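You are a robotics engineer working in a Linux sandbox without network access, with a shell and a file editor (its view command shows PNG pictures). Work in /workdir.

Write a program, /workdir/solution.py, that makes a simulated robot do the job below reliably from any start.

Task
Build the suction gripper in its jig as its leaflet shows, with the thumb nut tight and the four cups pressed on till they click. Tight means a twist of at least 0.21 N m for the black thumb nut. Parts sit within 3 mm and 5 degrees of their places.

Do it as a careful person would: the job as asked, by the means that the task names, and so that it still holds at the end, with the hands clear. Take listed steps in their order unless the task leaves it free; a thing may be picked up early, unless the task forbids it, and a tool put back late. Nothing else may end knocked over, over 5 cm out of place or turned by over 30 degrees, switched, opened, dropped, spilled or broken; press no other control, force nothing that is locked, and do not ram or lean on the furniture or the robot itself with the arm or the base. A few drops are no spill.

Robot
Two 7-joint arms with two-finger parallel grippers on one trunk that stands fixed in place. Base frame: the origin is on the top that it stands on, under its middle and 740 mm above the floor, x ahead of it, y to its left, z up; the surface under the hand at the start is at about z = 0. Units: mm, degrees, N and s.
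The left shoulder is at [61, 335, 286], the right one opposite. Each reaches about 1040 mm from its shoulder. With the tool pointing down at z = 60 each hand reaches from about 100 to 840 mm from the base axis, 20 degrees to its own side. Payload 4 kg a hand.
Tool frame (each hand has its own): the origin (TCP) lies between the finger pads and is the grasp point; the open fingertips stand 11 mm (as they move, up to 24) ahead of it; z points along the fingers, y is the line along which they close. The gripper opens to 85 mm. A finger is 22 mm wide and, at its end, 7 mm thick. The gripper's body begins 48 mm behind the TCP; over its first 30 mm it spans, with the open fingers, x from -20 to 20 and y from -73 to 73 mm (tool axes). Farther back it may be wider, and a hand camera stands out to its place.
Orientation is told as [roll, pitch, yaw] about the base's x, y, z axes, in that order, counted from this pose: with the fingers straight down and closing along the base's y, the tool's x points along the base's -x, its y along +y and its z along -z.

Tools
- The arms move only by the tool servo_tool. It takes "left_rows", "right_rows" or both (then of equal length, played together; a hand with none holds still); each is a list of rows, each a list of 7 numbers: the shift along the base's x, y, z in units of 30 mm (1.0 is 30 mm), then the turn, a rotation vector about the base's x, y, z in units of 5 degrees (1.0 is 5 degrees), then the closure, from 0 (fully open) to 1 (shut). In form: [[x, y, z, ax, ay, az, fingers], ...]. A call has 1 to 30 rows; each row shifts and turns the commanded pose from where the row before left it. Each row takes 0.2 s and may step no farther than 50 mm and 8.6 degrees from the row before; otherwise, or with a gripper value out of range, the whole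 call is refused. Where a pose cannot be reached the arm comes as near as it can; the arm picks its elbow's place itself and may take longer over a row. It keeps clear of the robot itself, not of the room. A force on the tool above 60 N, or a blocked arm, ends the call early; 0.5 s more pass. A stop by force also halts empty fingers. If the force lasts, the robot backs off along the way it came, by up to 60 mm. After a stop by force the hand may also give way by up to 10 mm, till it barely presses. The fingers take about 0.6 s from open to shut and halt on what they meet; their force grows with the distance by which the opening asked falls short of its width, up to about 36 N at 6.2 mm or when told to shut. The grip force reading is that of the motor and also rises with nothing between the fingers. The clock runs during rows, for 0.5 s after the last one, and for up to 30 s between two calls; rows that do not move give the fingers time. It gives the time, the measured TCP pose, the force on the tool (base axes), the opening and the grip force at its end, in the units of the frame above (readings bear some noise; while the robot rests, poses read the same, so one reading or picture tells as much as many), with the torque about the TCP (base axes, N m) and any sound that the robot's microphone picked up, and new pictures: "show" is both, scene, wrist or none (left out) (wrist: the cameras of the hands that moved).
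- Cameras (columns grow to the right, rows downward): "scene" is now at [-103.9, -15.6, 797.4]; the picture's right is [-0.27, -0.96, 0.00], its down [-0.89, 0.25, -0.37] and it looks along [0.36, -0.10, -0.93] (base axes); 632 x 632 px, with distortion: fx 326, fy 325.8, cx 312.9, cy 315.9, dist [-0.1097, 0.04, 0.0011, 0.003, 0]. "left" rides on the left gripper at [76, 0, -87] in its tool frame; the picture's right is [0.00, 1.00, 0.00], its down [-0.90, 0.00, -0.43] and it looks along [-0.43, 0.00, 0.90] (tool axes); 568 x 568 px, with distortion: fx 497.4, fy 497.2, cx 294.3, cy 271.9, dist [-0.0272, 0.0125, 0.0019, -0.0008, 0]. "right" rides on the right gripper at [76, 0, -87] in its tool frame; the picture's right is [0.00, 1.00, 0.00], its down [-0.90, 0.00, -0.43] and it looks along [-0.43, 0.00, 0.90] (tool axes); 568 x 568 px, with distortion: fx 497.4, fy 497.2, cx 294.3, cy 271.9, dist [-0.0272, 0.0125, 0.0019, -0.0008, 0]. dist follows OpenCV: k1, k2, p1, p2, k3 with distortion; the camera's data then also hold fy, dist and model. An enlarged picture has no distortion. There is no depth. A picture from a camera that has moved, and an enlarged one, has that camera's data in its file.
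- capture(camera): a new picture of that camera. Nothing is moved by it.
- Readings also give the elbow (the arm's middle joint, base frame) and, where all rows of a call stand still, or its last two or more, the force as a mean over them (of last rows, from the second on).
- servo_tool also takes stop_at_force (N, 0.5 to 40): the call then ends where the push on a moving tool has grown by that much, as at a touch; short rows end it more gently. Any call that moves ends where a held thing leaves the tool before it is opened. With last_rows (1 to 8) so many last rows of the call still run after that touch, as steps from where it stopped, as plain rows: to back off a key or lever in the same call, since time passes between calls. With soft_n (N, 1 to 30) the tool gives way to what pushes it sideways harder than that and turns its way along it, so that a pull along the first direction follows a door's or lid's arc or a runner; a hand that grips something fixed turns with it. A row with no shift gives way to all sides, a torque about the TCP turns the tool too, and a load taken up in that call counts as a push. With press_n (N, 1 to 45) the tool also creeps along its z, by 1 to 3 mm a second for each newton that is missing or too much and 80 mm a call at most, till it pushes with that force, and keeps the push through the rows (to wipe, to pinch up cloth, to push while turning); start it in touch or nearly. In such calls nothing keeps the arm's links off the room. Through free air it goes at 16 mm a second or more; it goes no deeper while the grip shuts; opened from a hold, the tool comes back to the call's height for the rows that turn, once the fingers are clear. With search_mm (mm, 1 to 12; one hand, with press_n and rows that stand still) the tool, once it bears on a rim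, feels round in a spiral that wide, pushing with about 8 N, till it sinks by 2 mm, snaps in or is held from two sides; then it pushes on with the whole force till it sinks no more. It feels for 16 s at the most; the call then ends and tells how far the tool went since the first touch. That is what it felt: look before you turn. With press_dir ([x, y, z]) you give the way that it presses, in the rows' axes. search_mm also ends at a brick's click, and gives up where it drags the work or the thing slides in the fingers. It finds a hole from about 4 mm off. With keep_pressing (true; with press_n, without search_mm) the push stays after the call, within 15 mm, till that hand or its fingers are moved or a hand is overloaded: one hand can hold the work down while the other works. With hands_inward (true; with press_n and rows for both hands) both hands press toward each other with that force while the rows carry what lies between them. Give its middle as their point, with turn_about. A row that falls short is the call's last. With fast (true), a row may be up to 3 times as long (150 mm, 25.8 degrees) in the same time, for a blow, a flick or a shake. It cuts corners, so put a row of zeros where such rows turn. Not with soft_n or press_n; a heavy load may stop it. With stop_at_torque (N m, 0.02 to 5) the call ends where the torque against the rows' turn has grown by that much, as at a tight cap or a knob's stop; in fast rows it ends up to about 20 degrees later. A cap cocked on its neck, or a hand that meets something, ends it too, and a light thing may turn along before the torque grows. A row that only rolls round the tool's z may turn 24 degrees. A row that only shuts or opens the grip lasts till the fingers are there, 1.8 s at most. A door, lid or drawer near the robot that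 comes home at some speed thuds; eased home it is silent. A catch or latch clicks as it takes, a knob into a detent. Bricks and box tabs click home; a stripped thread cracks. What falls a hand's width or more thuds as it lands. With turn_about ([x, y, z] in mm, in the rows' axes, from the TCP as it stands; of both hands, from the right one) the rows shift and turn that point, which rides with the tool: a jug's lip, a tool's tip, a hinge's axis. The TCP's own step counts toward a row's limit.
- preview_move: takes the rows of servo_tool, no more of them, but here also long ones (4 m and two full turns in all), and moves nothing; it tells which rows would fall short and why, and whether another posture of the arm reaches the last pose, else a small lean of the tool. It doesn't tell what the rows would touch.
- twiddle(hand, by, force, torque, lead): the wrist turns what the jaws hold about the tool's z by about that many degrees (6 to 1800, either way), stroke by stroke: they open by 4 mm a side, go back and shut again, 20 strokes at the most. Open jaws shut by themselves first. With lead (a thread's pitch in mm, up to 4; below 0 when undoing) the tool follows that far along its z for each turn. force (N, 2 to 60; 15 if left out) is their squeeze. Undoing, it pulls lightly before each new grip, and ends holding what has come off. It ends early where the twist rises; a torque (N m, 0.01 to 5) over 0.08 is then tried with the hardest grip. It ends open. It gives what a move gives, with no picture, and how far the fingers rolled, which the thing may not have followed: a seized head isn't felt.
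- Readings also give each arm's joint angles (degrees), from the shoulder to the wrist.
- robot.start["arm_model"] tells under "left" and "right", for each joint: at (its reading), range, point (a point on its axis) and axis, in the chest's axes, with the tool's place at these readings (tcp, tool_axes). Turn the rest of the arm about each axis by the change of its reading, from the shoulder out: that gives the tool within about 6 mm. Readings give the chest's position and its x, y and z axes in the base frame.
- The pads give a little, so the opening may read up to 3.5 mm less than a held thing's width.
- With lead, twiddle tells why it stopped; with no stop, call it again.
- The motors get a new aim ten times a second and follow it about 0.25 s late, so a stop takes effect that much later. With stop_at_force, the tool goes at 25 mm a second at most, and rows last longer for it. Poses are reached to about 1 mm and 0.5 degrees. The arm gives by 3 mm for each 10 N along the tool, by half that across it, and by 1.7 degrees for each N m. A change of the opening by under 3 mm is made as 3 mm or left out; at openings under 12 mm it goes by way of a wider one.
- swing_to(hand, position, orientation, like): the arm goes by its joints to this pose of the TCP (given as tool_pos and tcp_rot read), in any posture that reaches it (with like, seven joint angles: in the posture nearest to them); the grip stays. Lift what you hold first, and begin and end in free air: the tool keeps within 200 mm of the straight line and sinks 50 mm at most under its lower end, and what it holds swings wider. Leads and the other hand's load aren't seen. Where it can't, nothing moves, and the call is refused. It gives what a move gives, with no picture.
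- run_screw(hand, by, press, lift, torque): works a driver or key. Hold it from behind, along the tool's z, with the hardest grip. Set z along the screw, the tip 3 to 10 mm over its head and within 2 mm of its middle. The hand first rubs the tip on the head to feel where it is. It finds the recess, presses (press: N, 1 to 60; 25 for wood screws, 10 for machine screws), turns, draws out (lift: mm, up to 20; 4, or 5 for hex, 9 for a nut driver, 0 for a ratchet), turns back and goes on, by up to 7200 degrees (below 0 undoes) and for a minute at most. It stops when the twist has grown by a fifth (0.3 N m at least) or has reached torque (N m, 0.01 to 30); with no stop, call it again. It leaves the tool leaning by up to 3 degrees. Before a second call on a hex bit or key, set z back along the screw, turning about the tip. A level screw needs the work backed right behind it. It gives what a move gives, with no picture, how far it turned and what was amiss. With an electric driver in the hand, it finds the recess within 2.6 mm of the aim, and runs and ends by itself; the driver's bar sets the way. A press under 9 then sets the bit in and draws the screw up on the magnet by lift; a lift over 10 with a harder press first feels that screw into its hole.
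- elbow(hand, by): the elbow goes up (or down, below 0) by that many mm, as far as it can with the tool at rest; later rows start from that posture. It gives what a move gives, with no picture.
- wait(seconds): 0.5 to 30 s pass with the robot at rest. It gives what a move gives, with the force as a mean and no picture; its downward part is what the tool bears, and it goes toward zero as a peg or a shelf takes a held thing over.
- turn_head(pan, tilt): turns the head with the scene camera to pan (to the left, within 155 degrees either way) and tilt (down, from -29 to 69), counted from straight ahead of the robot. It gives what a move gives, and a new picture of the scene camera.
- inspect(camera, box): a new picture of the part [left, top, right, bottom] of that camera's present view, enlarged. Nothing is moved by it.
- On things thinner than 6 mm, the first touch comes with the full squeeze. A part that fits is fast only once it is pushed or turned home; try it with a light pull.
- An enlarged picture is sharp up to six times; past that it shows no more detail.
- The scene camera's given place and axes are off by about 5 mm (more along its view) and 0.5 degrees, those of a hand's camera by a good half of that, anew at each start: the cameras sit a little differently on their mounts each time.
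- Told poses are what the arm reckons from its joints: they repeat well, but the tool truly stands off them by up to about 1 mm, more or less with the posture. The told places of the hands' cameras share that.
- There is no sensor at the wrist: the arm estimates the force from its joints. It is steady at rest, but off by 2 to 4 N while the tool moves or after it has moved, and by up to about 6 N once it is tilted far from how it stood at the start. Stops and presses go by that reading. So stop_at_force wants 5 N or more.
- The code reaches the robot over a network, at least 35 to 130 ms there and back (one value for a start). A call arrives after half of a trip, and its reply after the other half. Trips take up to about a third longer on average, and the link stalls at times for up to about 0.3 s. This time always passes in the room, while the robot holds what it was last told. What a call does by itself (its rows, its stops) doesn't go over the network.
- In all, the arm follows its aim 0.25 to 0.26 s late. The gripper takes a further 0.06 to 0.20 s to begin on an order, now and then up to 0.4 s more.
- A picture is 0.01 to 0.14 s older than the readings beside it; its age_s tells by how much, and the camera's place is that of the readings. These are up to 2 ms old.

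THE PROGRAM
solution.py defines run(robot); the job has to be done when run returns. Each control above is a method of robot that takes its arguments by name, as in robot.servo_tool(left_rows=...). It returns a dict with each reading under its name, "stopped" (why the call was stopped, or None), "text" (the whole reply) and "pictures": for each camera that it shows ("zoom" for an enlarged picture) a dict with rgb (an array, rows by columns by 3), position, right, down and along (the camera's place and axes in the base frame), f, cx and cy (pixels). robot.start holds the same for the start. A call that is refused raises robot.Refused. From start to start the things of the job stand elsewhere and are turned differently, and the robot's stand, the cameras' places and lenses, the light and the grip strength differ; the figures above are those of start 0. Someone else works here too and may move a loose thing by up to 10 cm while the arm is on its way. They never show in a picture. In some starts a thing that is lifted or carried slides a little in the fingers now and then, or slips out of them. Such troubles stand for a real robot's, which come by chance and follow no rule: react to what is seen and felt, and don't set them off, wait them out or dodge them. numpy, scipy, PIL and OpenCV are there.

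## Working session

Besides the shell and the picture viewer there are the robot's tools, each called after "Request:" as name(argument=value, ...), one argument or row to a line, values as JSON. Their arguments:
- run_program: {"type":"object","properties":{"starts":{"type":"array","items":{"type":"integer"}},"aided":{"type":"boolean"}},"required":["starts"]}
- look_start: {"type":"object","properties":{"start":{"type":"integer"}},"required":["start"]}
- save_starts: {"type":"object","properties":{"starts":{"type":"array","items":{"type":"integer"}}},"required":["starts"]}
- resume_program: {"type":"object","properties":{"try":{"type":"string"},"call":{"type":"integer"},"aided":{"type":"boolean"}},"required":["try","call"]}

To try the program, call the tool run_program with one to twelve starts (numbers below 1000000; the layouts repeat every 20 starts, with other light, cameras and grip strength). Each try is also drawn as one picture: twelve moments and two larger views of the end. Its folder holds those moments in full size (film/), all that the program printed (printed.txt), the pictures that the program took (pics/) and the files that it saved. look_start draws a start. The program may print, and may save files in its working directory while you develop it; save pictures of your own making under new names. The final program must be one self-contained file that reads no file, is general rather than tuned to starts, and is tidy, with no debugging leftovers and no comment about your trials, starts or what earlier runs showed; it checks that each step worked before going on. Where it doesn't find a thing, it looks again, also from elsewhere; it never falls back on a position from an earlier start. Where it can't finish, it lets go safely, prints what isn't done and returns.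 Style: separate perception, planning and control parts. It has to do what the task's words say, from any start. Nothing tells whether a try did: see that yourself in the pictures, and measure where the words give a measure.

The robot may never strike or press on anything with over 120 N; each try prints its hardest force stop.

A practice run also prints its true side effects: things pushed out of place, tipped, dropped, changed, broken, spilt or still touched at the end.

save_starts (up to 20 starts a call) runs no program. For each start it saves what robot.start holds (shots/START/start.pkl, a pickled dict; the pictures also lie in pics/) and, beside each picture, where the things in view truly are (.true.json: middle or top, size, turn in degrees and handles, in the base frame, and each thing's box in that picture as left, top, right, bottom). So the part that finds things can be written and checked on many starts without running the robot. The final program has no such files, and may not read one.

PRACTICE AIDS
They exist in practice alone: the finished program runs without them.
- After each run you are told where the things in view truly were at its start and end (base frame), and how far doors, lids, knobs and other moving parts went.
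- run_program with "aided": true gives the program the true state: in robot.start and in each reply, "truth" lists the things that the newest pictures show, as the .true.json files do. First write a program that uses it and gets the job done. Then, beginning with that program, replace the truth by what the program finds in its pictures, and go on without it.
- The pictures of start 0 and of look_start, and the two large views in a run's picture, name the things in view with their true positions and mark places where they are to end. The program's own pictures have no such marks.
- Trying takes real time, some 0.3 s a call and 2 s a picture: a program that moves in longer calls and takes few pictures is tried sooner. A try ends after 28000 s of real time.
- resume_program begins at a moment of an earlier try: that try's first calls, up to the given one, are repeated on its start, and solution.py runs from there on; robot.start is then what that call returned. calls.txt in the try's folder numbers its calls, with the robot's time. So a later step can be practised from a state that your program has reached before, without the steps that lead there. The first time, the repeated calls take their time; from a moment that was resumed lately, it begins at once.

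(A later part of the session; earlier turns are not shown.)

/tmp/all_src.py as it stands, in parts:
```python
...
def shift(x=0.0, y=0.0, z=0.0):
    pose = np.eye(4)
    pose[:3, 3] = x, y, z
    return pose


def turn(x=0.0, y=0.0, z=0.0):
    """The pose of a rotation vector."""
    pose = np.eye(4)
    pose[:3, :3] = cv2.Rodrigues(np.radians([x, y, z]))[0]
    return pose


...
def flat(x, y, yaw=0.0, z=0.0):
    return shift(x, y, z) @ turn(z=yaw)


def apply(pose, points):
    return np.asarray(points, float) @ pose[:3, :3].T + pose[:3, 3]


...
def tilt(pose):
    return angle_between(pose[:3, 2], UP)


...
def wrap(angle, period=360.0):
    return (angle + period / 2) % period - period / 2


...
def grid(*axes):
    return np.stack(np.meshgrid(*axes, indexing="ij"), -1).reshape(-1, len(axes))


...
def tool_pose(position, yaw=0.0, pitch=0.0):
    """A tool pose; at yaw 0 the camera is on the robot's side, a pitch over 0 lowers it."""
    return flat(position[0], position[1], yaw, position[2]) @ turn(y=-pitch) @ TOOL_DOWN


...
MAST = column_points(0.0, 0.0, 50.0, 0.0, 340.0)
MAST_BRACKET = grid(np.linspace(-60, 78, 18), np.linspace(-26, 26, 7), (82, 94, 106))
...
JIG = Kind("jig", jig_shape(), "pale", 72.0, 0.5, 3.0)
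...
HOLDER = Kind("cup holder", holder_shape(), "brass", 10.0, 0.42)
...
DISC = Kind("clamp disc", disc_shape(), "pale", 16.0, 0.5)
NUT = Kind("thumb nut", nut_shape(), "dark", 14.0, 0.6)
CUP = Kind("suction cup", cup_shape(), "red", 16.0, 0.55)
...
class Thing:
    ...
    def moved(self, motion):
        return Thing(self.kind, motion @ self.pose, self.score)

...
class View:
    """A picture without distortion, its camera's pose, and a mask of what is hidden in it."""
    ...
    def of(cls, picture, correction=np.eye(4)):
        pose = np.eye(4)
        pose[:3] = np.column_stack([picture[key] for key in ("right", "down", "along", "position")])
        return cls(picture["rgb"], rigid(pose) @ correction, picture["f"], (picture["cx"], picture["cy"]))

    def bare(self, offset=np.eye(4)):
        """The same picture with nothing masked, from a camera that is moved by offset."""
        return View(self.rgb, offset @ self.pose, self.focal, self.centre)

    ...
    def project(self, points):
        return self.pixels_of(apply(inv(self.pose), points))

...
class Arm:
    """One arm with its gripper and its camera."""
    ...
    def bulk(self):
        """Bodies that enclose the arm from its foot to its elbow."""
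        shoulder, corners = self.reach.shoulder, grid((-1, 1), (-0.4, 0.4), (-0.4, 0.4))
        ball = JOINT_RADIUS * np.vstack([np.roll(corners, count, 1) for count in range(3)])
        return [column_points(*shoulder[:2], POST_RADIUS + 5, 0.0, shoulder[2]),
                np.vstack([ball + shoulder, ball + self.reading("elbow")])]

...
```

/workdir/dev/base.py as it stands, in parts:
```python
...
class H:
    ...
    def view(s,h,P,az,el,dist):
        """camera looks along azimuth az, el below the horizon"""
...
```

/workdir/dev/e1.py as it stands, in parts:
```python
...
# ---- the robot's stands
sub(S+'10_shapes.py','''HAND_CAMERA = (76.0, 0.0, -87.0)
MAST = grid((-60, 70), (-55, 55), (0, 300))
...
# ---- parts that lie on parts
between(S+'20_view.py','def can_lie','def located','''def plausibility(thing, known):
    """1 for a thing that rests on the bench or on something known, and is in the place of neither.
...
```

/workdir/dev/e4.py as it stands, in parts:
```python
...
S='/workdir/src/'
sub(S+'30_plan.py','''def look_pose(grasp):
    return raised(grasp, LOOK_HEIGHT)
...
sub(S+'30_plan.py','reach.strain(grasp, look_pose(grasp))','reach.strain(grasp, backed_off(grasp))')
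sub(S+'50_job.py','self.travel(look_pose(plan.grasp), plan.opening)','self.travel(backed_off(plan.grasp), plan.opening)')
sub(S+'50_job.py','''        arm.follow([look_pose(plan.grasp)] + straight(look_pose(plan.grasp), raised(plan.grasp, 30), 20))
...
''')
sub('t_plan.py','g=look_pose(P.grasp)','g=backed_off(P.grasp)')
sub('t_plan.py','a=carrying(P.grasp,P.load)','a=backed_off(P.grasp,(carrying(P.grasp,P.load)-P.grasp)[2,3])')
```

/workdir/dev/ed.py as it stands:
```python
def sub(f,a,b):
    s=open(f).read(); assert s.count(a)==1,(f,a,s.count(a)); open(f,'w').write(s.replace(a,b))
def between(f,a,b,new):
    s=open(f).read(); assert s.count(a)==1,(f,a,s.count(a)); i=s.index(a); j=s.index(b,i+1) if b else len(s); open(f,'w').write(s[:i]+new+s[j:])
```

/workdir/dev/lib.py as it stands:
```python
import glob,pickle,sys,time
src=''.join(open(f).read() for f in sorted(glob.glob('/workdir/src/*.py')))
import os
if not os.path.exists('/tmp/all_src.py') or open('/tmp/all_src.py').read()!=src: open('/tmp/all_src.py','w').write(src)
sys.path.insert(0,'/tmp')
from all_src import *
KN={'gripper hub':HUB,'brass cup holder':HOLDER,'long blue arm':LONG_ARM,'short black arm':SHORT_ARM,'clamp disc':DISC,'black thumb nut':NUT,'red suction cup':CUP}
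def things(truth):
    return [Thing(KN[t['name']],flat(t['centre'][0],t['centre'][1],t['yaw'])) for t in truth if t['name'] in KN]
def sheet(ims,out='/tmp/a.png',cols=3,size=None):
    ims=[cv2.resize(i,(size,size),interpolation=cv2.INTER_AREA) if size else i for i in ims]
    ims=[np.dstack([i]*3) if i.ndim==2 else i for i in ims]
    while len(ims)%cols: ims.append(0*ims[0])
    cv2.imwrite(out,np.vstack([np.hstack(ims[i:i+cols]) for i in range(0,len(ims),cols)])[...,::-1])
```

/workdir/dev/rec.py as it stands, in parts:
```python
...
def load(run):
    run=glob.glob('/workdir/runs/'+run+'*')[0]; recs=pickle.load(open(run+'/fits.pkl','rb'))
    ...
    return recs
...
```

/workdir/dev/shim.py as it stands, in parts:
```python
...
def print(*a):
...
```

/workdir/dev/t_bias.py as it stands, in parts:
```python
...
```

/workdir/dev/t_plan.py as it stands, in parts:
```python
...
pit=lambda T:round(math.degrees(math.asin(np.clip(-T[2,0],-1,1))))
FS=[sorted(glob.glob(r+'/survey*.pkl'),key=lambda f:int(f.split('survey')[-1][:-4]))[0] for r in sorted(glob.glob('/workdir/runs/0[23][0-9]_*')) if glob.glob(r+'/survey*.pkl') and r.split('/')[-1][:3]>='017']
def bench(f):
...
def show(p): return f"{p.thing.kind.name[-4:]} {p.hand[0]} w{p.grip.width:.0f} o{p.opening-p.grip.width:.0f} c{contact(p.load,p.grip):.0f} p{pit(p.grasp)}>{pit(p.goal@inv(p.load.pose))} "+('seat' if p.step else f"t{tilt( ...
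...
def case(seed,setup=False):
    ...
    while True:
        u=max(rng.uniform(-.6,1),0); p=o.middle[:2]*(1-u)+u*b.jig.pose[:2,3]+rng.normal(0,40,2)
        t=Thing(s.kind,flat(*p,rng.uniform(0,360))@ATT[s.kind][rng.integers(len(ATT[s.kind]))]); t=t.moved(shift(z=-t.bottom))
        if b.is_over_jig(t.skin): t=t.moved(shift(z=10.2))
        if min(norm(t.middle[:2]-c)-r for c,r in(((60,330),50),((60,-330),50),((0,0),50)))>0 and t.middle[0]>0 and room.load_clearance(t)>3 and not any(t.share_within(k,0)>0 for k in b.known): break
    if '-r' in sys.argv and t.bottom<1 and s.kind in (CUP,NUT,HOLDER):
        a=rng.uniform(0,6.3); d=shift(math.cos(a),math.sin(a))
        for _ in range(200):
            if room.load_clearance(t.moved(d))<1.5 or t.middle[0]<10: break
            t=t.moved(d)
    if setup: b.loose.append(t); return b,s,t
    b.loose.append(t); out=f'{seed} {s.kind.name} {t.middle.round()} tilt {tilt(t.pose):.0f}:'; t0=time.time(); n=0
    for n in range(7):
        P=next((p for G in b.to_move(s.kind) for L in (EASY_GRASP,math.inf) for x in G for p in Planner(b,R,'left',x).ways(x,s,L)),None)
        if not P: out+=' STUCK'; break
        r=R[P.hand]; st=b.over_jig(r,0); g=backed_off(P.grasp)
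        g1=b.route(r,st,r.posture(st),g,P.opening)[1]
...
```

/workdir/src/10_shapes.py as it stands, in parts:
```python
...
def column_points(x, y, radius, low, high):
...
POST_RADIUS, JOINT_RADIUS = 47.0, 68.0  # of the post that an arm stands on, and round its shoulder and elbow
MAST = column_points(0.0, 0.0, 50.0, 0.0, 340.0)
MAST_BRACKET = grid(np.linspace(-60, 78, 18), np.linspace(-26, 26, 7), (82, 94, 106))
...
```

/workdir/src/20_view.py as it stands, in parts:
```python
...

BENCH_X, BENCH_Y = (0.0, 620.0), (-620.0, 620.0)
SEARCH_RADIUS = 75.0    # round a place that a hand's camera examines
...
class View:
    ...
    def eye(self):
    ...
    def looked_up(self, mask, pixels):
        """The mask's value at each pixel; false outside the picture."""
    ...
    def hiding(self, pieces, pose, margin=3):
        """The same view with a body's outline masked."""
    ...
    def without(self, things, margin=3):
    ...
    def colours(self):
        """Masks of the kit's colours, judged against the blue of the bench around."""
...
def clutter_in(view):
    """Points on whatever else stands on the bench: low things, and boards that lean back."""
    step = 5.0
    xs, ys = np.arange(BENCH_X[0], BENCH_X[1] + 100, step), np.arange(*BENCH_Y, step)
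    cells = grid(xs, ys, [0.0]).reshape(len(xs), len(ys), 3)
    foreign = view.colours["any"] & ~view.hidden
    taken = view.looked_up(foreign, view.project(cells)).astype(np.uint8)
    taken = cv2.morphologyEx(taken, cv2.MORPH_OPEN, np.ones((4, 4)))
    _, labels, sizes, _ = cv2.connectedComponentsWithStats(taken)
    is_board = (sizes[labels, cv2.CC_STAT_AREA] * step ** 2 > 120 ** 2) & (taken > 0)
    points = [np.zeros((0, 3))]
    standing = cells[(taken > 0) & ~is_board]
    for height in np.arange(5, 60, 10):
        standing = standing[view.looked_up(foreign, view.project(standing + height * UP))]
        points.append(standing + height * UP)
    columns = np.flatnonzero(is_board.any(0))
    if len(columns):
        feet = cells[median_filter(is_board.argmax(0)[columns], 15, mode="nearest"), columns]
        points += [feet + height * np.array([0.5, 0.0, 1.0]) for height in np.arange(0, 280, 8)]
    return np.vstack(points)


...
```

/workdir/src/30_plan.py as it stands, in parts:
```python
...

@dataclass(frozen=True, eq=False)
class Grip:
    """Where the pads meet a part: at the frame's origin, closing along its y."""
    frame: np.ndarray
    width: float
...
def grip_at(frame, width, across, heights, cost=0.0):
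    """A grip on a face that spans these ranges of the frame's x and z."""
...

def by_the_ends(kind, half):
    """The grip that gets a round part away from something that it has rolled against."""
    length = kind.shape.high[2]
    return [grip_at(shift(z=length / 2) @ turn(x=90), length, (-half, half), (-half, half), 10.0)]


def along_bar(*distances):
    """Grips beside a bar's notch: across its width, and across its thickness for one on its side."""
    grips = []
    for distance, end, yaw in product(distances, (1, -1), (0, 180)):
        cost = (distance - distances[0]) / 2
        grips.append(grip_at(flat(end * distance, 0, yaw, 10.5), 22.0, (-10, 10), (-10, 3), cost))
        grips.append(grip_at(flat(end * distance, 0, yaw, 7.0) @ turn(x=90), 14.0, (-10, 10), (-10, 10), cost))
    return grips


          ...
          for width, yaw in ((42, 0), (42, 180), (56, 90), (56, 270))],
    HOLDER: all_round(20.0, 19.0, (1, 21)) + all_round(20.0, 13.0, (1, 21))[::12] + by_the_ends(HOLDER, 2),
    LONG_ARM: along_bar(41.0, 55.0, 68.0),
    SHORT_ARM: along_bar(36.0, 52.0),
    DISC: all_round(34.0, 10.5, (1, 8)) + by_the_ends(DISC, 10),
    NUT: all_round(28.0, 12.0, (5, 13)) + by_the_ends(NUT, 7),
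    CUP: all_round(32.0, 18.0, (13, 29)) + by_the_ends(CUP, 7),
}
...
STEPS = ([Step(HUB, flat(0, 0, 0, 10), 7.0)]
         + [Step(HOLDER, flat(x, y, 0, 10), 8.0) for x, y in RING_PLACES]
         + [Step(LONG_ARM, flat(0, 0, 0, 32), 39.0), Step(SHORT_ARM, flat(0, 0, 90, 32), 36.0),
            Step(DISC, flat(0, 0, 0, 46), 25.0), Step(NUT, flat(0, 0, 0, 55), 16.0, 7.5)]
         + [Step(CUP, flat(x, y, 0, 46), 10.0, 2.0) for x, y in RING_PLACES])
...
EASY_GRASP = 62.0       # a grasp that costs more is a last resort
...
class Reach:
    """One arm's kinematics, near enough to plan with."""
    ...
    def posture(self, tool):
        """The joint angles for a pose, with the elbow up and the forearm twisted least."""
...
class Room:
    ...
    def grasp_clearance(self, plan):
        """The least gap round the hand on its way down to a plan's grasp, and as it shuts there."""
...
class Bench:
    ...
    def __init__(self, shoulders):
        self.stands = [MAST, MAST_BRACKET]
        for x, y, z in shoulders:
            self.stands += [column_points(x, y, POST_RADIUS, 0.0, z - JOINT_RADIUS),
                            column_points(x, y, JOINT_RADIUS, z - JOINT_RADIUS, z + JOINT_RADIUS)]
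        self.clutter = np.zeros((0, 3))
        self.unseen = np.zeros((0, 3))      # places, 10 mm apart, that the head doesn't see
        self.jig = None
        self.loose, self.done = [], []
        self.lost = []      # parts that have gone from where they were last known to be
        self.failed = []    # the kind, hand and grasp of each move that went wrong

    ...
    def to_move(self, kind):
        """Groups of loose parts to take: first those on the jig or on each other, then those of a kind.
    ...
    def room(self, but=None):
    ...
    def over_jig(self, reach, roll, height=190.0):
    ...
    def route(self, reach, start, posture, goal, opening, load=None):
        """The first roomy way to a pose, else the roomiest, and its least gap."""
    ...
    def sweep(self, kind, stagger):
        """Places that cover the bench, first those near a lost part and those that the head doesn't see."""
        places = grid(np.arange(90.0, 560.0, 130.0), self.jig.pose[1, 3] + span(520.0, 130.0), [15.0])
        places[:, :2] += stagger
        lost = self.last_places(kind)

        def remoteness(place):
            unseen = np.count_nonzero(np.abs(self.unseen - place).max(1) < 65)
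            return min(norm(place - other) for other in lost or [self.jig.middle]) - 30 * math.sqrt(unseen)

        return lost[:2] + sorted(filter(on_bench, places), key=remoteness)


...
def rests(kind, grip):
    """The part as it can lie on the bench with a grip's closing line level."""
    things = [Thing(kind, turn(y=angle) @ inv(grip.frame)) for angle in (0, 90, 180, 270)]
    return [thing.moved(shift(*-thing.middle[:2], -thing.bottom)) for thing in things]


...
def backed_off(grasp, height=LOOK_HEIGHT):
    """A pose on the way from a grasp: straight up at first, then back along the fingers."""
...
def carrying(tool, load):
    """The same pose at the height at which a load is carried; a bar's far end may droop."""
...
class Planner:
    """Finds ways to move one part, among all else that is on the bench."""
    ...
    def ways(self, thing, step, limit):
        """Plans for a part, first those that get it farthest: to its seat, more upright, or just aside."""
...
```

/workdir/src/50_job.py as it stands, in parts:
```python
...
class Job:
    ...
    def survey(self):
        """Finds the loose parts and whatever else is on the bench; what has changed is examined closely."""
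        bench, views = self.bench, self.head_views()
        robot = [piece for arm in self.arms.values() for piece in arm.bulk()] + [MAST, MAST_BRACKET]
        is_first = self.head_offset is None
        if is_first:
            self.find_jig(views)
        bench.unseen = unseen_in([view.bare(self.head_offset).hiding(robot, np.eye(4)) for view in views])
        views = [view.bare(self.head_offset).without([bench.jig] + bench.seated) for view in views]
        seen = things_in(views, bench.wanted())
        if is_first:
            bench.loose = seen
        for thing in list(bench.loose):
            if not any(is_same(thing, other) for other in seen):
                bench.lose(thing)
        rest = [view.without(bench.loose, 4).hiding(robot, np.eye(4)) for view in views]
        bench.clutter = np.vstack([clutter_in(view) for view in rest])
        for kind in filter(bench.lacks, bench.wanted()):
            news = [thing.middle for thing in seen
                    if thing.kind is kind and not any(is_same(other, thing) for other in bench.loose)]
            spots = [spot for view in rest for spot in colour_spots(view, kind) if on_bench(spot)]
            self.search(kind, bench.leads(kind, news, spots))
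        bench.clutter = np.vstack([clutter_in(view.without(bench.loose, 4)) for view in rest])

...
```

View /tmp/a.png

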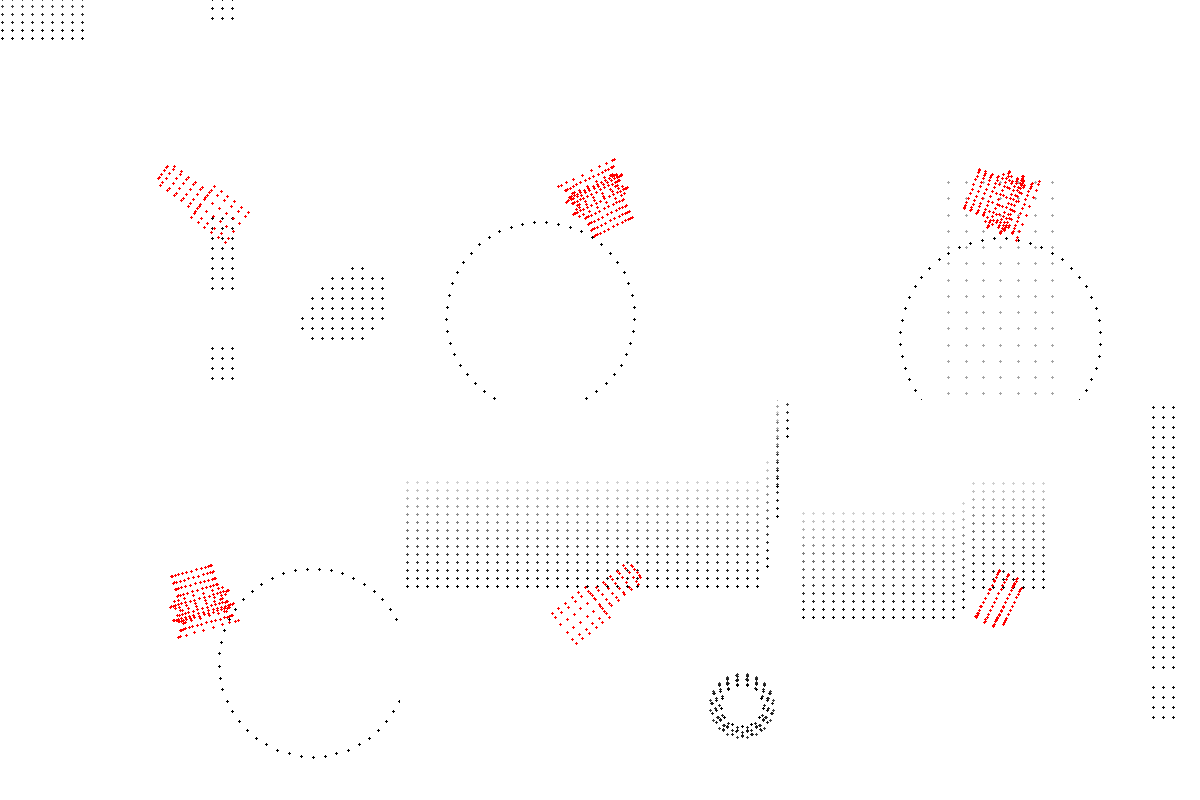

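```bash
cd /workdir/dev && cat > t_board.py <<'E'
from t_plan import *
import json
seen={}
for f in FS:
    s=int(f.split('start')[1].split('/')[0])
    if s%20 in seen and f.split('/')[-2][:3]!='033': continue
    seen[s%20]=f
for s,f in sorted(seen.items()):
    D=pickle.load(open(f,'rb')); c=D['clutter']; feet=c[c[:,2]==0]
    L=[x for g in glob.glob(f'/workdir/shots/{s}/pics/*.true.json') for x in json.load(open(g))['things'] if 'gripper leaflet' in x['name']]
    if not L: continue
    L=L[0]; m=abs(feet[:,1]-L['centre'][1])<150
    print(s,f.split('/')[-2],L['centre'],L.get('size'),L['tilt'],'foot-centre',np.percentile(feet[m,0],[0,10,50,90]).round()-L['centre'][0] if m.any() else None, 'low',len(c[(c[:,2]==5)]))
E
python3 t_board.py; cat > t_cl.py <<'E'
from lib import *
import json
from PIL import Image
ims=[]
for run in sys.argv[1:]:
    run=glob.glob('/workdir/runs/'+run)[0]; f=sorted(glob.glob(run+'/survey*.pkl'),key=lambda f:int(f.split('survey')[-1][:-4]))[0]; D=pickle.load(open(f,'rb'))
    p=sorted(glob.glob(run+'/pics/*_zoom.png'),key=lambda f:int(f.split('/')[-1].split('_')[0]))[0]
    j=json.load(open(p[:-4]+'.json')); j=j.get('camera',j) if isinstance(j.get('camera'),dict) else j; j['rgb']=np.array(Image.open(p).convert('RGB')); v=View.of(j).bare(D['head'])
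    im=v.rgb.copy()
    for q in v.project(D['clutter'][D['clutter'][:,2]<6]): cv2.circle(im,tuple(np.rint(q).astype(int).tolist()),0,(255,0,255),-1)
    ims.append(im)
sheet(ims,cols=2,size=750)
E
python3 t_cl.py '029_start29' '033_start41'
```

```text
0 033_start40 [634.0, -100.0, 133.0] [420.0, 193.0, 265.0] 0 foot-centre [-89. -89. -84. -84.] low 115
1 033_start41 [634.0, -50.0, 133.0] [420.0, 193.0, 265.0] 0 foot-centre [-84. -84. -84. -84.] low 293
2 033_start42 [634.0, -50.0, 133.0] [420.0, 193.0, 265.0] 0 foot-centre [-94. -89. -89. -89.] low 189
3 033_start43 [634.0, -50.0, 133.0] [420.0, 193.0, 265.0] 0 foot-centre [-84. -84. -84. -84.] low 168
4 033_start44 [634.0, -50.0, 133.0] [420.0, 193.0, 265.0] 0 foot-centre [-89. -87. -84. -84.] low 263
5 033_start45 [634.0, 50.0, 133.0] [420.0, 193.0, 265.0] 0 foot-centre [-89. -89. -89. -89.] low 201
6 033_start46 [634.0, -50.0, 133.0] [420.0, 193.0, 265.0] 0 foot-centre [-89. -89. -89. -89.] low 279
7 033_start47 [626.0, 164.0, 133.0] [420.0, 193.0, 265.0] 0 foot-centre [-86. -86. -86. -86.] low 277
8 029_start28 [584.0, -50.0, 133.0] [420.0, 193.0, 265.0] 0 foot-centre [-89. -89. -89. -84.] low 172
9 029_start29 [562.0, 51.0, 133.0] [420.0, 193.0, 265.0] 0 foot-centre [-92. -92. -87. -87.] low 83
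10 029_start30 [622.0, -16.0, 133.0] [420.0, 193.0, 265.0] 0 foot-centre [-92. -87. -87. -82.] low 359
11 029_start31 [634.0, -100.0, 133.0] [420.0, 193.0, 265.0] 0 foot-centre [-94. -89. -89. -89.] low 122
12 023_start12 [622.0, 2.0, 133.0] [420.0, 193.0, 265.0] 0 foot-centre [-87. -87. -87. -87.] low 104
13 023_start13 [634.0, 0.0, 133.0] [420.0, 193.0, 265.0] 0 foot-centre [-89. -89. -89. -89.] low 294
14 024_start14 [584.0, -100.0, 133.0] [420.0, 193.0, 265.0] 0 foot-centre [-89. -89. -89. -84.] low 51
15 024_start15 [599.0, -115.0, 133.0] [420.0, 193.0, 265.0] 0 foot-centre [-109. -104.  -94.  -79.] low 130
17 033_start37 [627.0, -72.0, 133.0] [420.0, 193.0, 265.0] 0 foot-centre [-87. -87. -82. -82.] low 65
18 033_start38 [619.0, 55.0, 133.0] [420.0, 193.0, 265.0] 0 foot-centre [-89. -89. -89. -89.] low 362
19 033_start39 [634.0, 150.0, 133.0] [420.0, 193.0, 265.0] 0 foot-centre [-89. -89. -89. -89.] low 267
```

View /tmp/a.png

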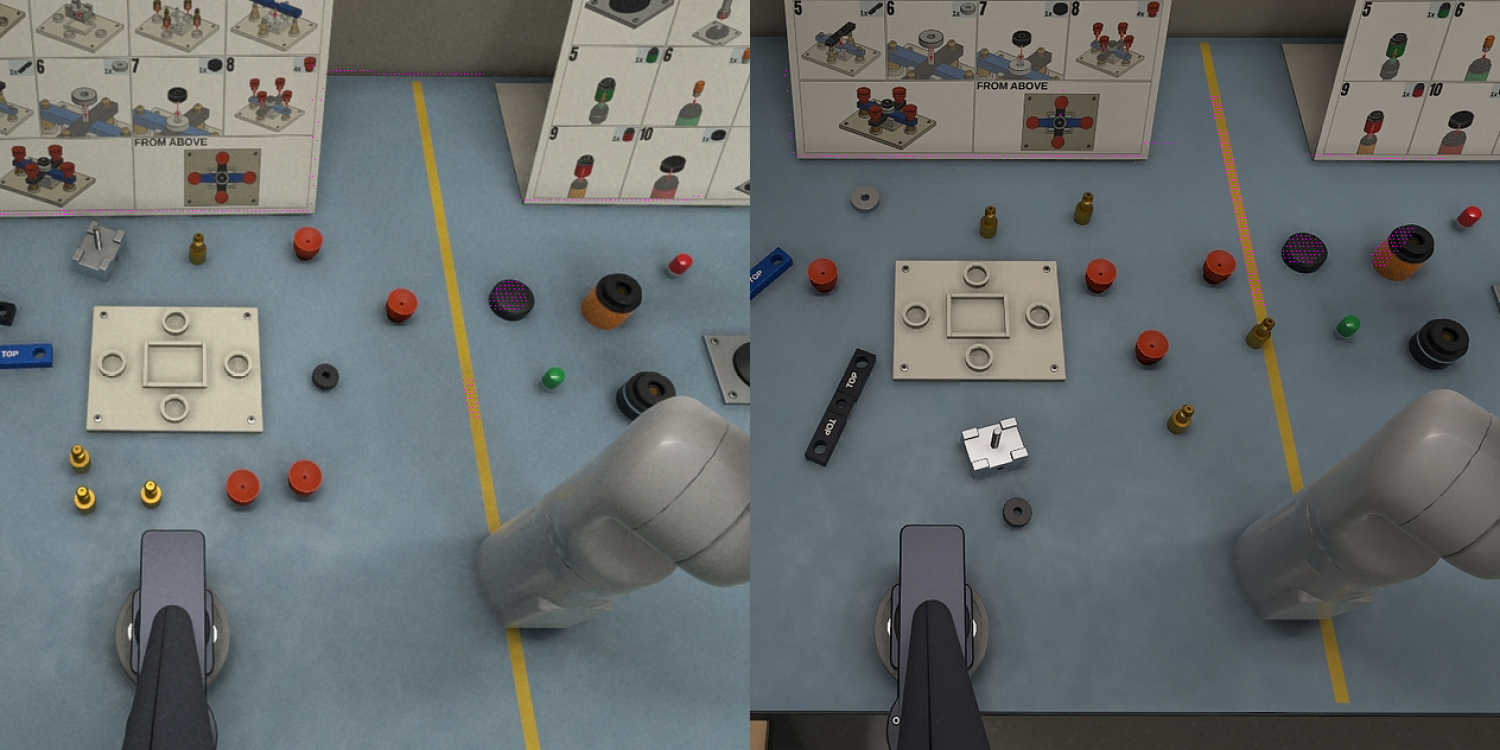

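```bash
cd /workdir/dev && cat > e5.py <<'E'
from ed import *
S='/workdir/src/'
between(S+'30_plan.py','def by_the_ends','def along_bar','''def on_its_side(kind, height):
    """Grips by the ends or aslant, which get a round part away from what it has rolled against."""
    grips = []
    for slant, cost in ((90, 10.0), (30, 55.0), (60, 55.0), (120, 55.0), (150, 55.0)):
        frame = shift(z=height) @ turn(x=slant)
        _, across, along = apply(inv(frame), kind.shape.skin).T
        across = across[np.abs(along) < 11]
        middle = frame @ shift(y=(across.min() + across.max()) / 2)
        grips.append(grip_at(middle, np.ptp(across), (-2, 2), (-2, 2), cost))
    return grips


''')
sub(S+'30_plan.py','by_the_ends(HOLDER, 2)','on_its_side(HOLDER, 11.0)')
sub(S+'30_plan.py','by_the_ends(DISC, 10)','on_its_side(DISC, 4.5)')
sub(S+'30_plan.py','by_the_ends(NUT, 7)','on_its_side(NUT, 8.0)')
sub(S+'30_plan.py','by_the_ends(CUP, 7)','on_its_side(CUP, 17.0)')
sub(S+'30_plan.py','''    return [thing.moved(shift(*-thing.middle[:2], -thing.bottom)) for thing in things]''','''    return [thing.moved(shift(*-thing.middle[:2], -thing.bottom))
            for thing in things if abs(wrap(tilt(thing.pose), 90)) < 1]''')
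sub(S+'20_view.py','''    taken = view.looked_up(foreign, view.project(cells)).astype(np.uint8)
    taken = cv2.morphologyEx(taken, cv2.MORPH_OPEN, np.ones((4, 4)))
''','''    taken, yellow = (view.looked_up(mask, view.project(cells)).astype(np.uint8)
                     for mask in (foreign, view.colours["brass"]))
    floor_line = cv2.dilate(cv2.morphologyEx(yellow, cv2.MORPH_OPEN, np.ones((17, 1))), np.ones((31, 1)))
    taken = cv2.morphologyEx(taken & ~floor_line, cv2.MORPH_OPEN, np.ones((3, 3)))
''')
E
python3 e5.py; cd ..; ./build.sh; cd dev; cat > t_cl.py <<'E'
from lib import *
import json
from PIL import Image
ims=[]
class A: pass
for run in sys.argv[1:]:
    run=glob.glob('/workdir/runs/'+run)[0]; f=sorted(glob.glob(run+'/survey*.pkl'),key=lambda f:int(f.split('survey')[-1][:-4]))[0]; D=pickle.load(open(f,'rb'))
    K={k.name:k for k in KN.values()}; T=[Thing(K[x[0]],x[1]) for x in D['loose']]
    robot=[MAST,MAST_BRACKET]
    for s in (1,-1):
        a=A(); a.reach=Reach((60,330*s,285.8)); rest=tool_pose(a.reach.shoulder+(270,s*250,85),s*90); p=a.reach.posture(rest)*a.reach.senses
        e=(flat(60,330*s,p[0],285.8)@turn(y=p[1])@shift(z=420.8))[:3,3]; a.reading=lambda n:e; robot+=Arm.bulk(a)
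    for p in sorted(glob.glob(run+'/pics/*_zoom.png'),key=lambda f:int(f.split('/')[-1].split('_')[0]))[:2]:
        j=json.load(open(p[:-4]+'.json')); j=j.get('camera',j) if isinstance(j.get('camera'),dict) else j; j['rgb']=np.array(Image.open(p).convert('RGB')); v=View.of(j).bare(D['head'])
        v=v.without([Thing(JIG,D['jig'])]).without(T,4).hiding(robot,np.eye(4)); c=clutter_in(v)
        im=v.rgb.copy(); im[v.hidden]=im[v.hidden]*.7+(0,40,0)
        for q in v.project(c[c[:,2]<6]): cv2.circle(im,tuple(np.rint(q).astype(int).tolist()),1,(255,0,255),-1)
        ims.append(im)
sheet(ims,cols=4,size=480)
E
python3 t_cl.py '029_start29' '033_start41' 033_start39 033_start46 033_start38 029_start30
```

```text
2302 solution.py
```

View /tmp/a.png

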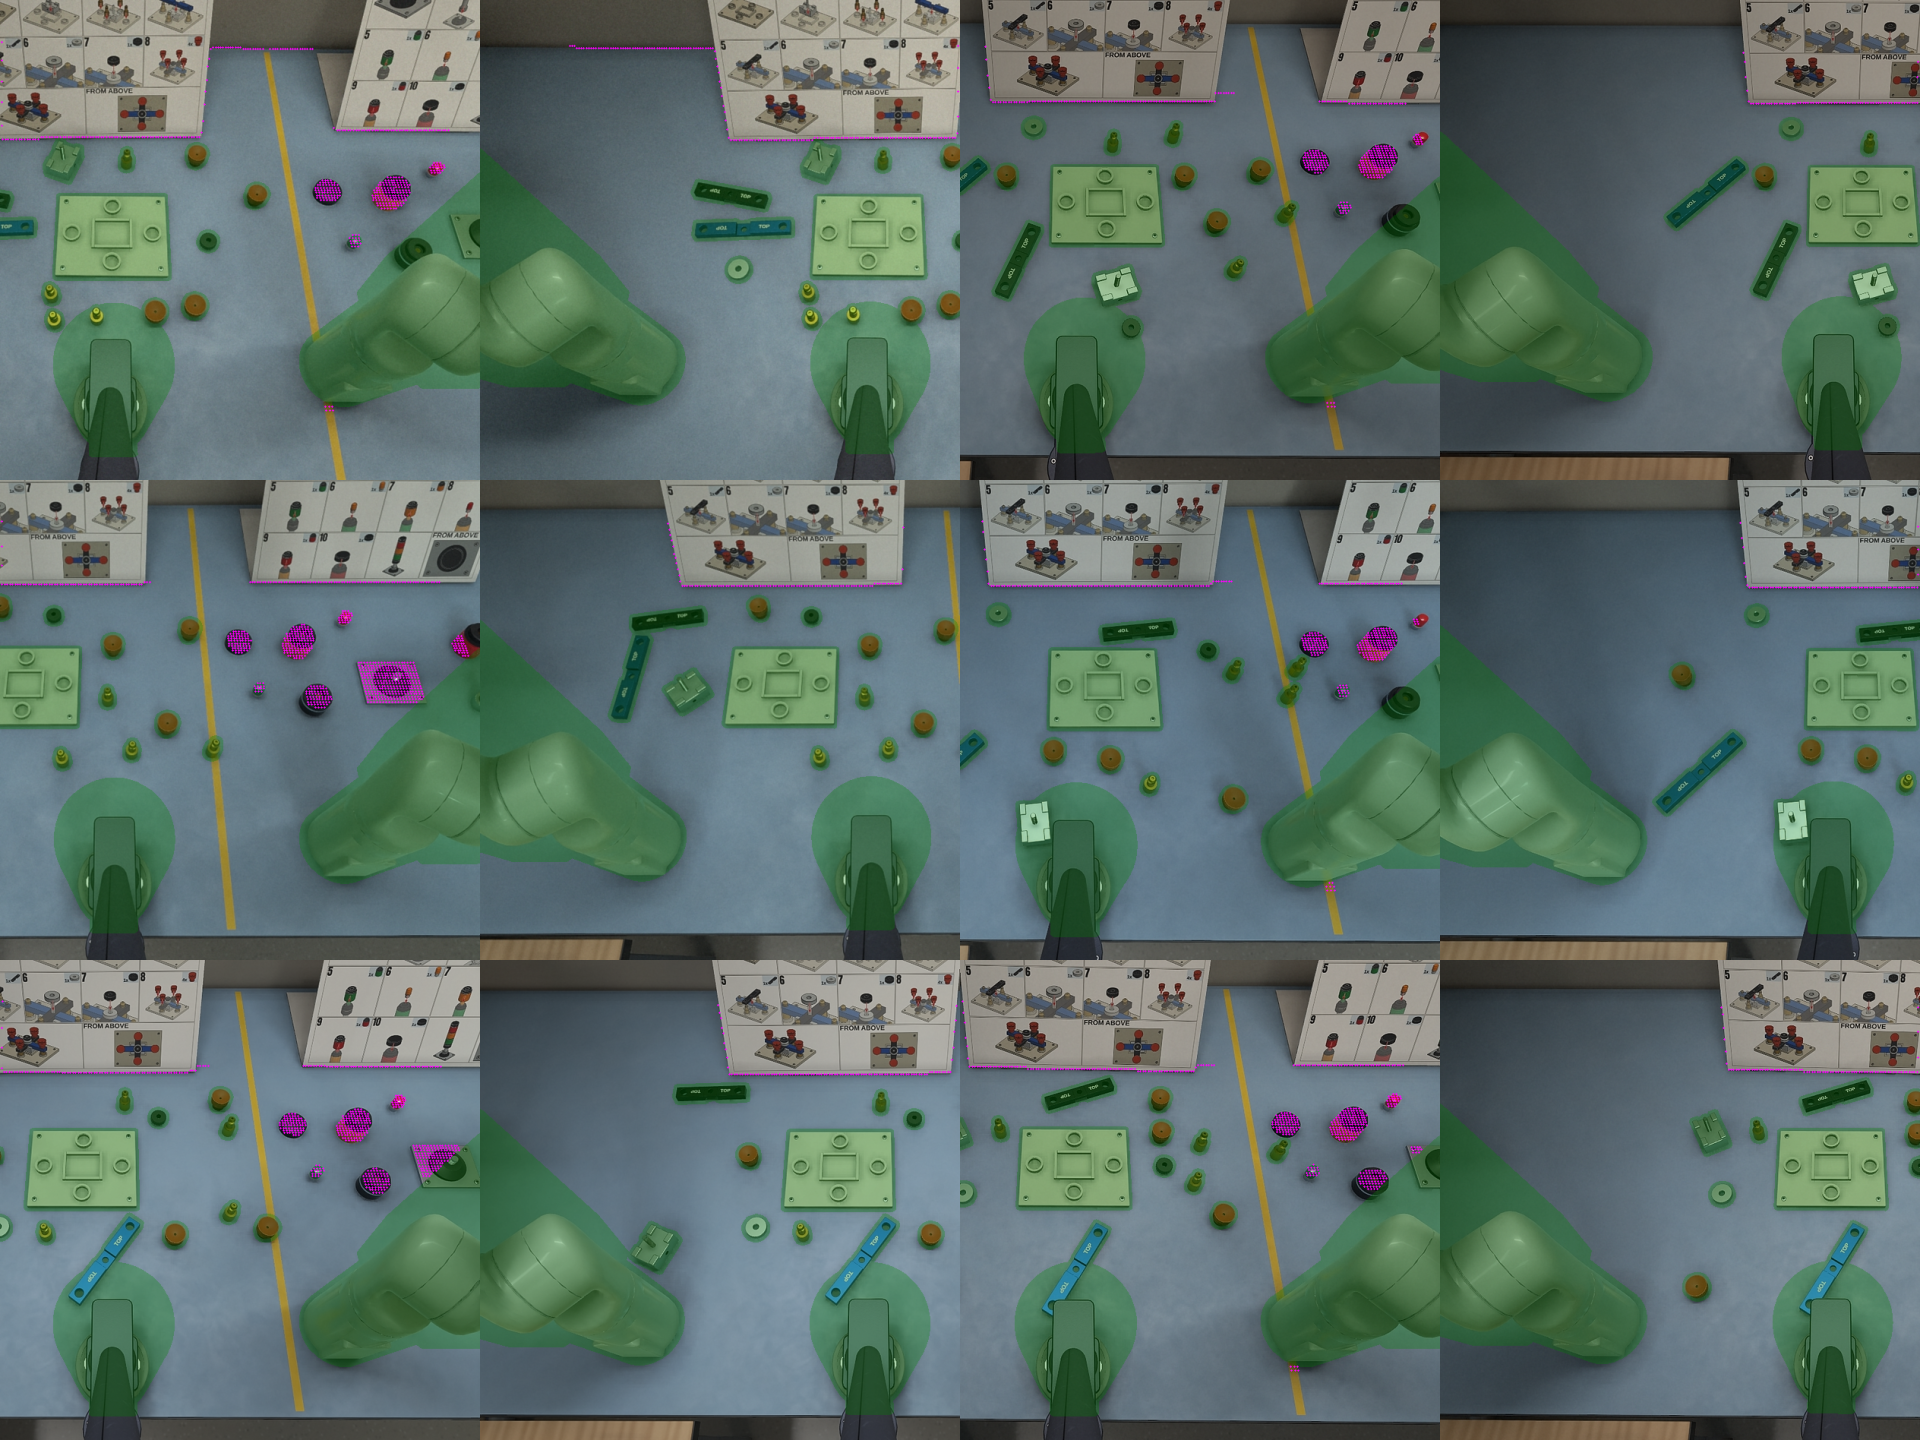

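```bash
cd /workdir/dev && cat > e6.py <<'E'
from ed import *
S='/workdir/src/'
between(S+'10_shapes.py','MAST = column_points','\n\n@dataclass(frozen=True, eq=False)\nclass Kind','''MAST_FOOT = [column_points(0.0, 0.0, 51.0, 0.0, 70.0),
             grid(np.linspace(-60, 78, 18), np.linspace(-27, 27, 7), (82, 94, 106))]
MAST = np.vstack([column_points(-z / 6, 0.0, 36.0, z, z + 8.0) for z in range(110, 400, 10)])
''')
sub(S+'30_plan.py','self.stands = [MAST, MAST_BRACKET]','self.stands = MAST_FOOT + [MAST]')
sub(S+'50_job.py','for piece in arm.bulk()] + [MAST, MAST_BRACKET]','for piece in arm.bulk()] + MAST_FOOT + [MAST]')
sub(S+'20_view.py','BENCH_X, BENCH_Y = (0.0, 620.0)','BENCH_X, BENCH_Y = (-90.0, 620.0)')
sub(S+'30_plan.py','places = grid(np.arange(90.0, 560.0, 130.0)','places = grid(np.arange(-40.0, 560.0, 130.0)')
sub('t_cl.py','robot=[MAST,MAST_BRACKET]','robot=MAST_FOOT+[MAST]')
sub('t_plan.py','t.middle[0]<10','t.middle[0]<-70')
E
python3 e6.py; cd ..; ./build.sh; cd dev; python3 t_cl.py '029_start29' '033_start41' 033_start39 033_start46; cp /tmp/a.png /tmp/a1.png; sed -i "s/P=\[line_points.*/P=MAST_FOOT+[MAST[::3]]/" t_mast.py; python3 t_mast.py; python3 -c "
import cv2,numpy as np
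a=cv2.imread('/tmp/a1.png');b=cv2.imread('/tmp/a.png');b=cv2.resize(b,(a.shape[1],640));cv2.imwrite('/tmp/a.png',cv2.resize(np.vstack([a,b]),None,fx=.8,fy=.8,interpolation=cv2.INTER_AREA))"
```

```text
2303 solution.py
[ 84.  20. 126.] [ 94. -16. 137.]
```

View /tmp/a.png

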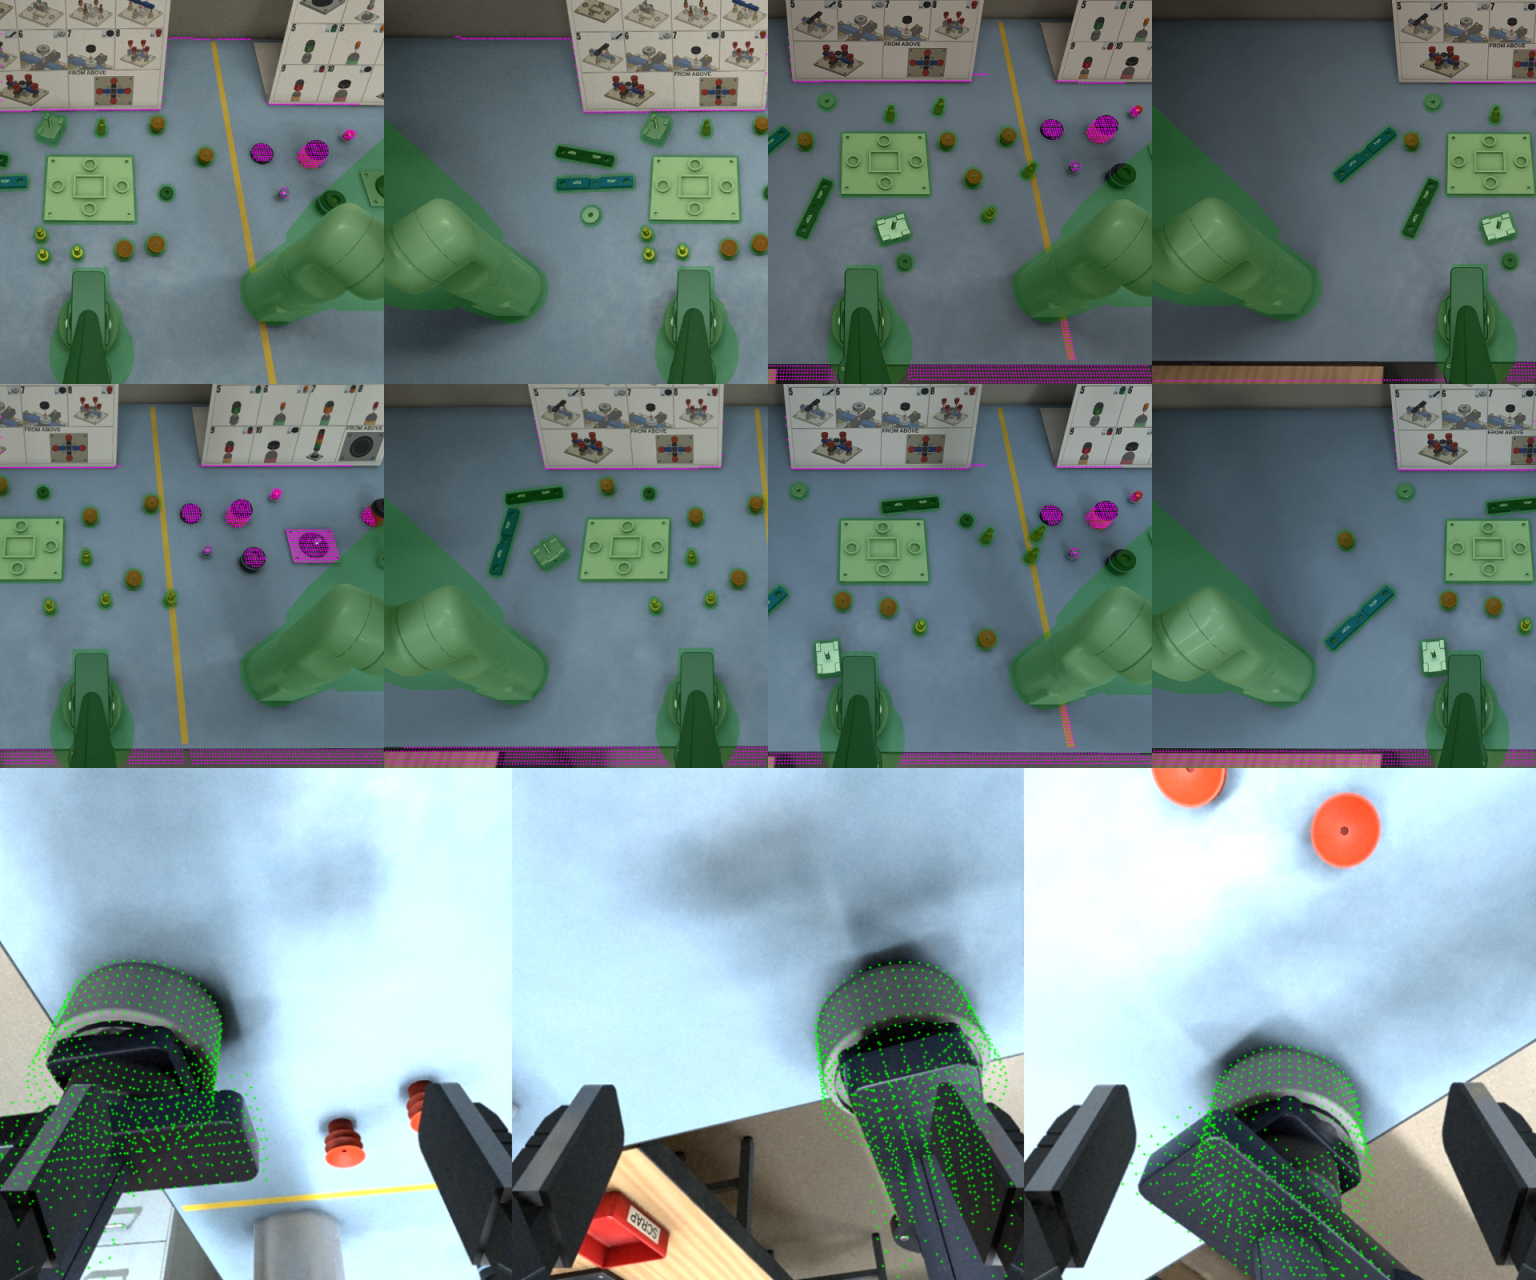

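```bash
cd /workdir/dev && cat > e7.py <<'E'
from ed import *
S='/workdir/src/'
sub(S+'20_view.py','BENCH_X, BENCH_Y = (-90.0, 620.0)','BENCH_X, BENCH_Y = (-40.0, 620.0)')
sub(S+'30_plan.py','places = grid(np.arange(-40.0, 560.0, 130.0)','places = grid(np.arange(25.0, 560.0, 130.0)')
sub(S+'20_view.py','''    is_board = (sizes[labels, cv2.CC_STAT_AREA] * step ** 2 > 120 ** 2) & (taken > 0)
''','''    is_board = (sizes[labels, cv2.CC_STAT_AREA] * step ** 2 > 120 ** 2) & (taken > 0) & (cells[..., 0] > 380)
''')
sub(S+'20_view.py','''    """Points on whatever else stands on the bench: low things, and boards that lean back."""''','''    """Points on whatever else stands on the bench: low things, and boards that lean back at its far side."""''')
sub('t_plan.py','t.middle[0]<-70','t.middle[0]<-30')
E
python3 e7.py; cd ..; ./build.sh; cd dev; cat > t_lay.py <<'E'
# plans all 13 steps in every layout; shows what isn't plain
from t_plan import *
def lay(f):
    b=bench(f); out=f.split('/')[-2]; hand='left'; t0=time.time()
    for s in STEPS:
        for n in range(4):
            P=next((p for G in b.to_move(s.kind) for L in (EASY_GRASP,math.inf) for x in G for p in Planner(b,R,hand,x).ways(x,s,L)),None)
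            if not P: out+=f' STUCK {s.kind.name}'; break
            hand=P.hand; r=R[hand]; st=b.over_jig(r,0); g1=b.route(r,st,r.posture(st),backed_off(P.grasp),P.opening)[1]; g0=b.room(P.thing).grasp_clearance(P)
            b.loose.remove(P.thing); a=backed_off(P.grasp,(carrying(P.grasp,P.load)-P.grasp)[2,3]); g2=b.route(r,a,r.posture(a),carrying(P.goal@inv(P.load.pose),P.load),P.grip.width,P.load)[1]
            if pit(P.grasp) or not P.step or min(g0,g1,g2)<7 or P.opening-P.grip.width<18: out+=f' | {P.thing.middle[:2].round()} '+show(P)+f' g{g0:.0f},{g1:.0f},{g2:.0f}'
            if P.step: break
            P.thing.pose=P.goal; b.loose.append(P.thing)
        b.done.append(s)
    return out+f' {time.time()-t0:.0f}s'
if __name__=='__main__':
    F={int(f.split('start')[1].split('/')[0])%20:f for f in FS}
    with Pool(2) as p:
        for r in p.imap(lay,[F[k] for k in sorted(F)]): print(r,flush=True)
E
time python3 t_lay.py
```

```text
2303 solution.py
033_start40 | [ 235. -346.]  nut l w28 o18 c7 p-10>-10 seat g50,50,18 7s
033_start41 | [ 298. -344.] lder l w20 o18 c9 p-10>-10 seat g16,50,36 7s
033_start42 | [ 102. -235.]  cup l w32 o18 c17 p10>10 seat g12,12,29 8s
033_start43 | [ 114. -238.]  cup l w32 o18 c17 p10>10 seat g18,18,27 7s
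033_start44 | [ 300. -344.] lder r w20 o18 c9 p10>10 seat g27,50,39 | [ 114. -254.]  nut l w28 o18 c6 p10>10 seat g14,14,18 8s
033_start45 7s
033_start46 | [92. 57.] hub l w42 o18 c197 p20>20 seat g10,28,50 | [ 301. -355.] lder r w20 o18 c9 p10>10 seat g35,50,40 | [ 125. -236.]  cup l w32 o18 c17 p10>10 seat g18,18,33 8s
033_start47 | [84. 45.]  cup r w32 o18 c17 p20>20 seat g14,36,33 8s
029_start28 | [ 257. -343.]  cup l w32 o18 c17 p-10>-10 seat g42,50,31 8s
029_start29 8s
029_start30 | [144.  -3.]  arm r w22 o18 c141 p-10>-10 seat g11,50,30 7s
032_start31 | [141.   6.]  arm r w22 o18 c174 p0>0 seat g18,50,3 | [ 233. -352.]  cup l w32 o18 c17 p-10>-10 seat g47,47,33 7s
029_start32 | [107.  74.]  arm r w22 o18 c113 p20>20 seat g11,29,38 8s
032_start13 7s
026_start34 | [ 186. -407.]  cup l w32 o18 c17 p-10>-10 seat g15,24,18 | [ 258. -385.]  cup r w32 o18 c17 p10>10 seat g40,50,17 STUCK suction cup 7s
026_start35 | [  94. -241.]  nut l w28 o18 c7 p10>10 seat g11,11,18 | [ 240. -406.]  cup l w32 o18 c17 p-10>-10 seat g41,42,33 8s
033_start36 | [420.   6.] lder l w20 o18 c9 p-10>-10 seat g6,50,21 | [127.  -8.]  arm r w22 o9 c141 p-10>-10 seat g5,44,24 | [118. 175.]  arm r w22 o18 c173 p0>0 seat g5,5,38 | [ 149. -287.]  cup l w32 o18 c17 p10>10 seat g3,9,23 | [437. -74.]  cup l w32 o18 c17 p0>0 seat g6,50,18 18s
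033_start37 | [ 124. -262.] lder l w20 o18 c9 p10>10 seat g14,14,31 8s
033_start38 | [176. 334.] hub r w42 o18 c193 p10>10 seat g20,20,38 7s
033_start39 | [339. 412.]  arm l w22 o18 c141 p10>10 seat g50,50,37 STUCK clamp disc 7s
real	1m22.927s
user	2m38.752s
sys	0m0.349s
```

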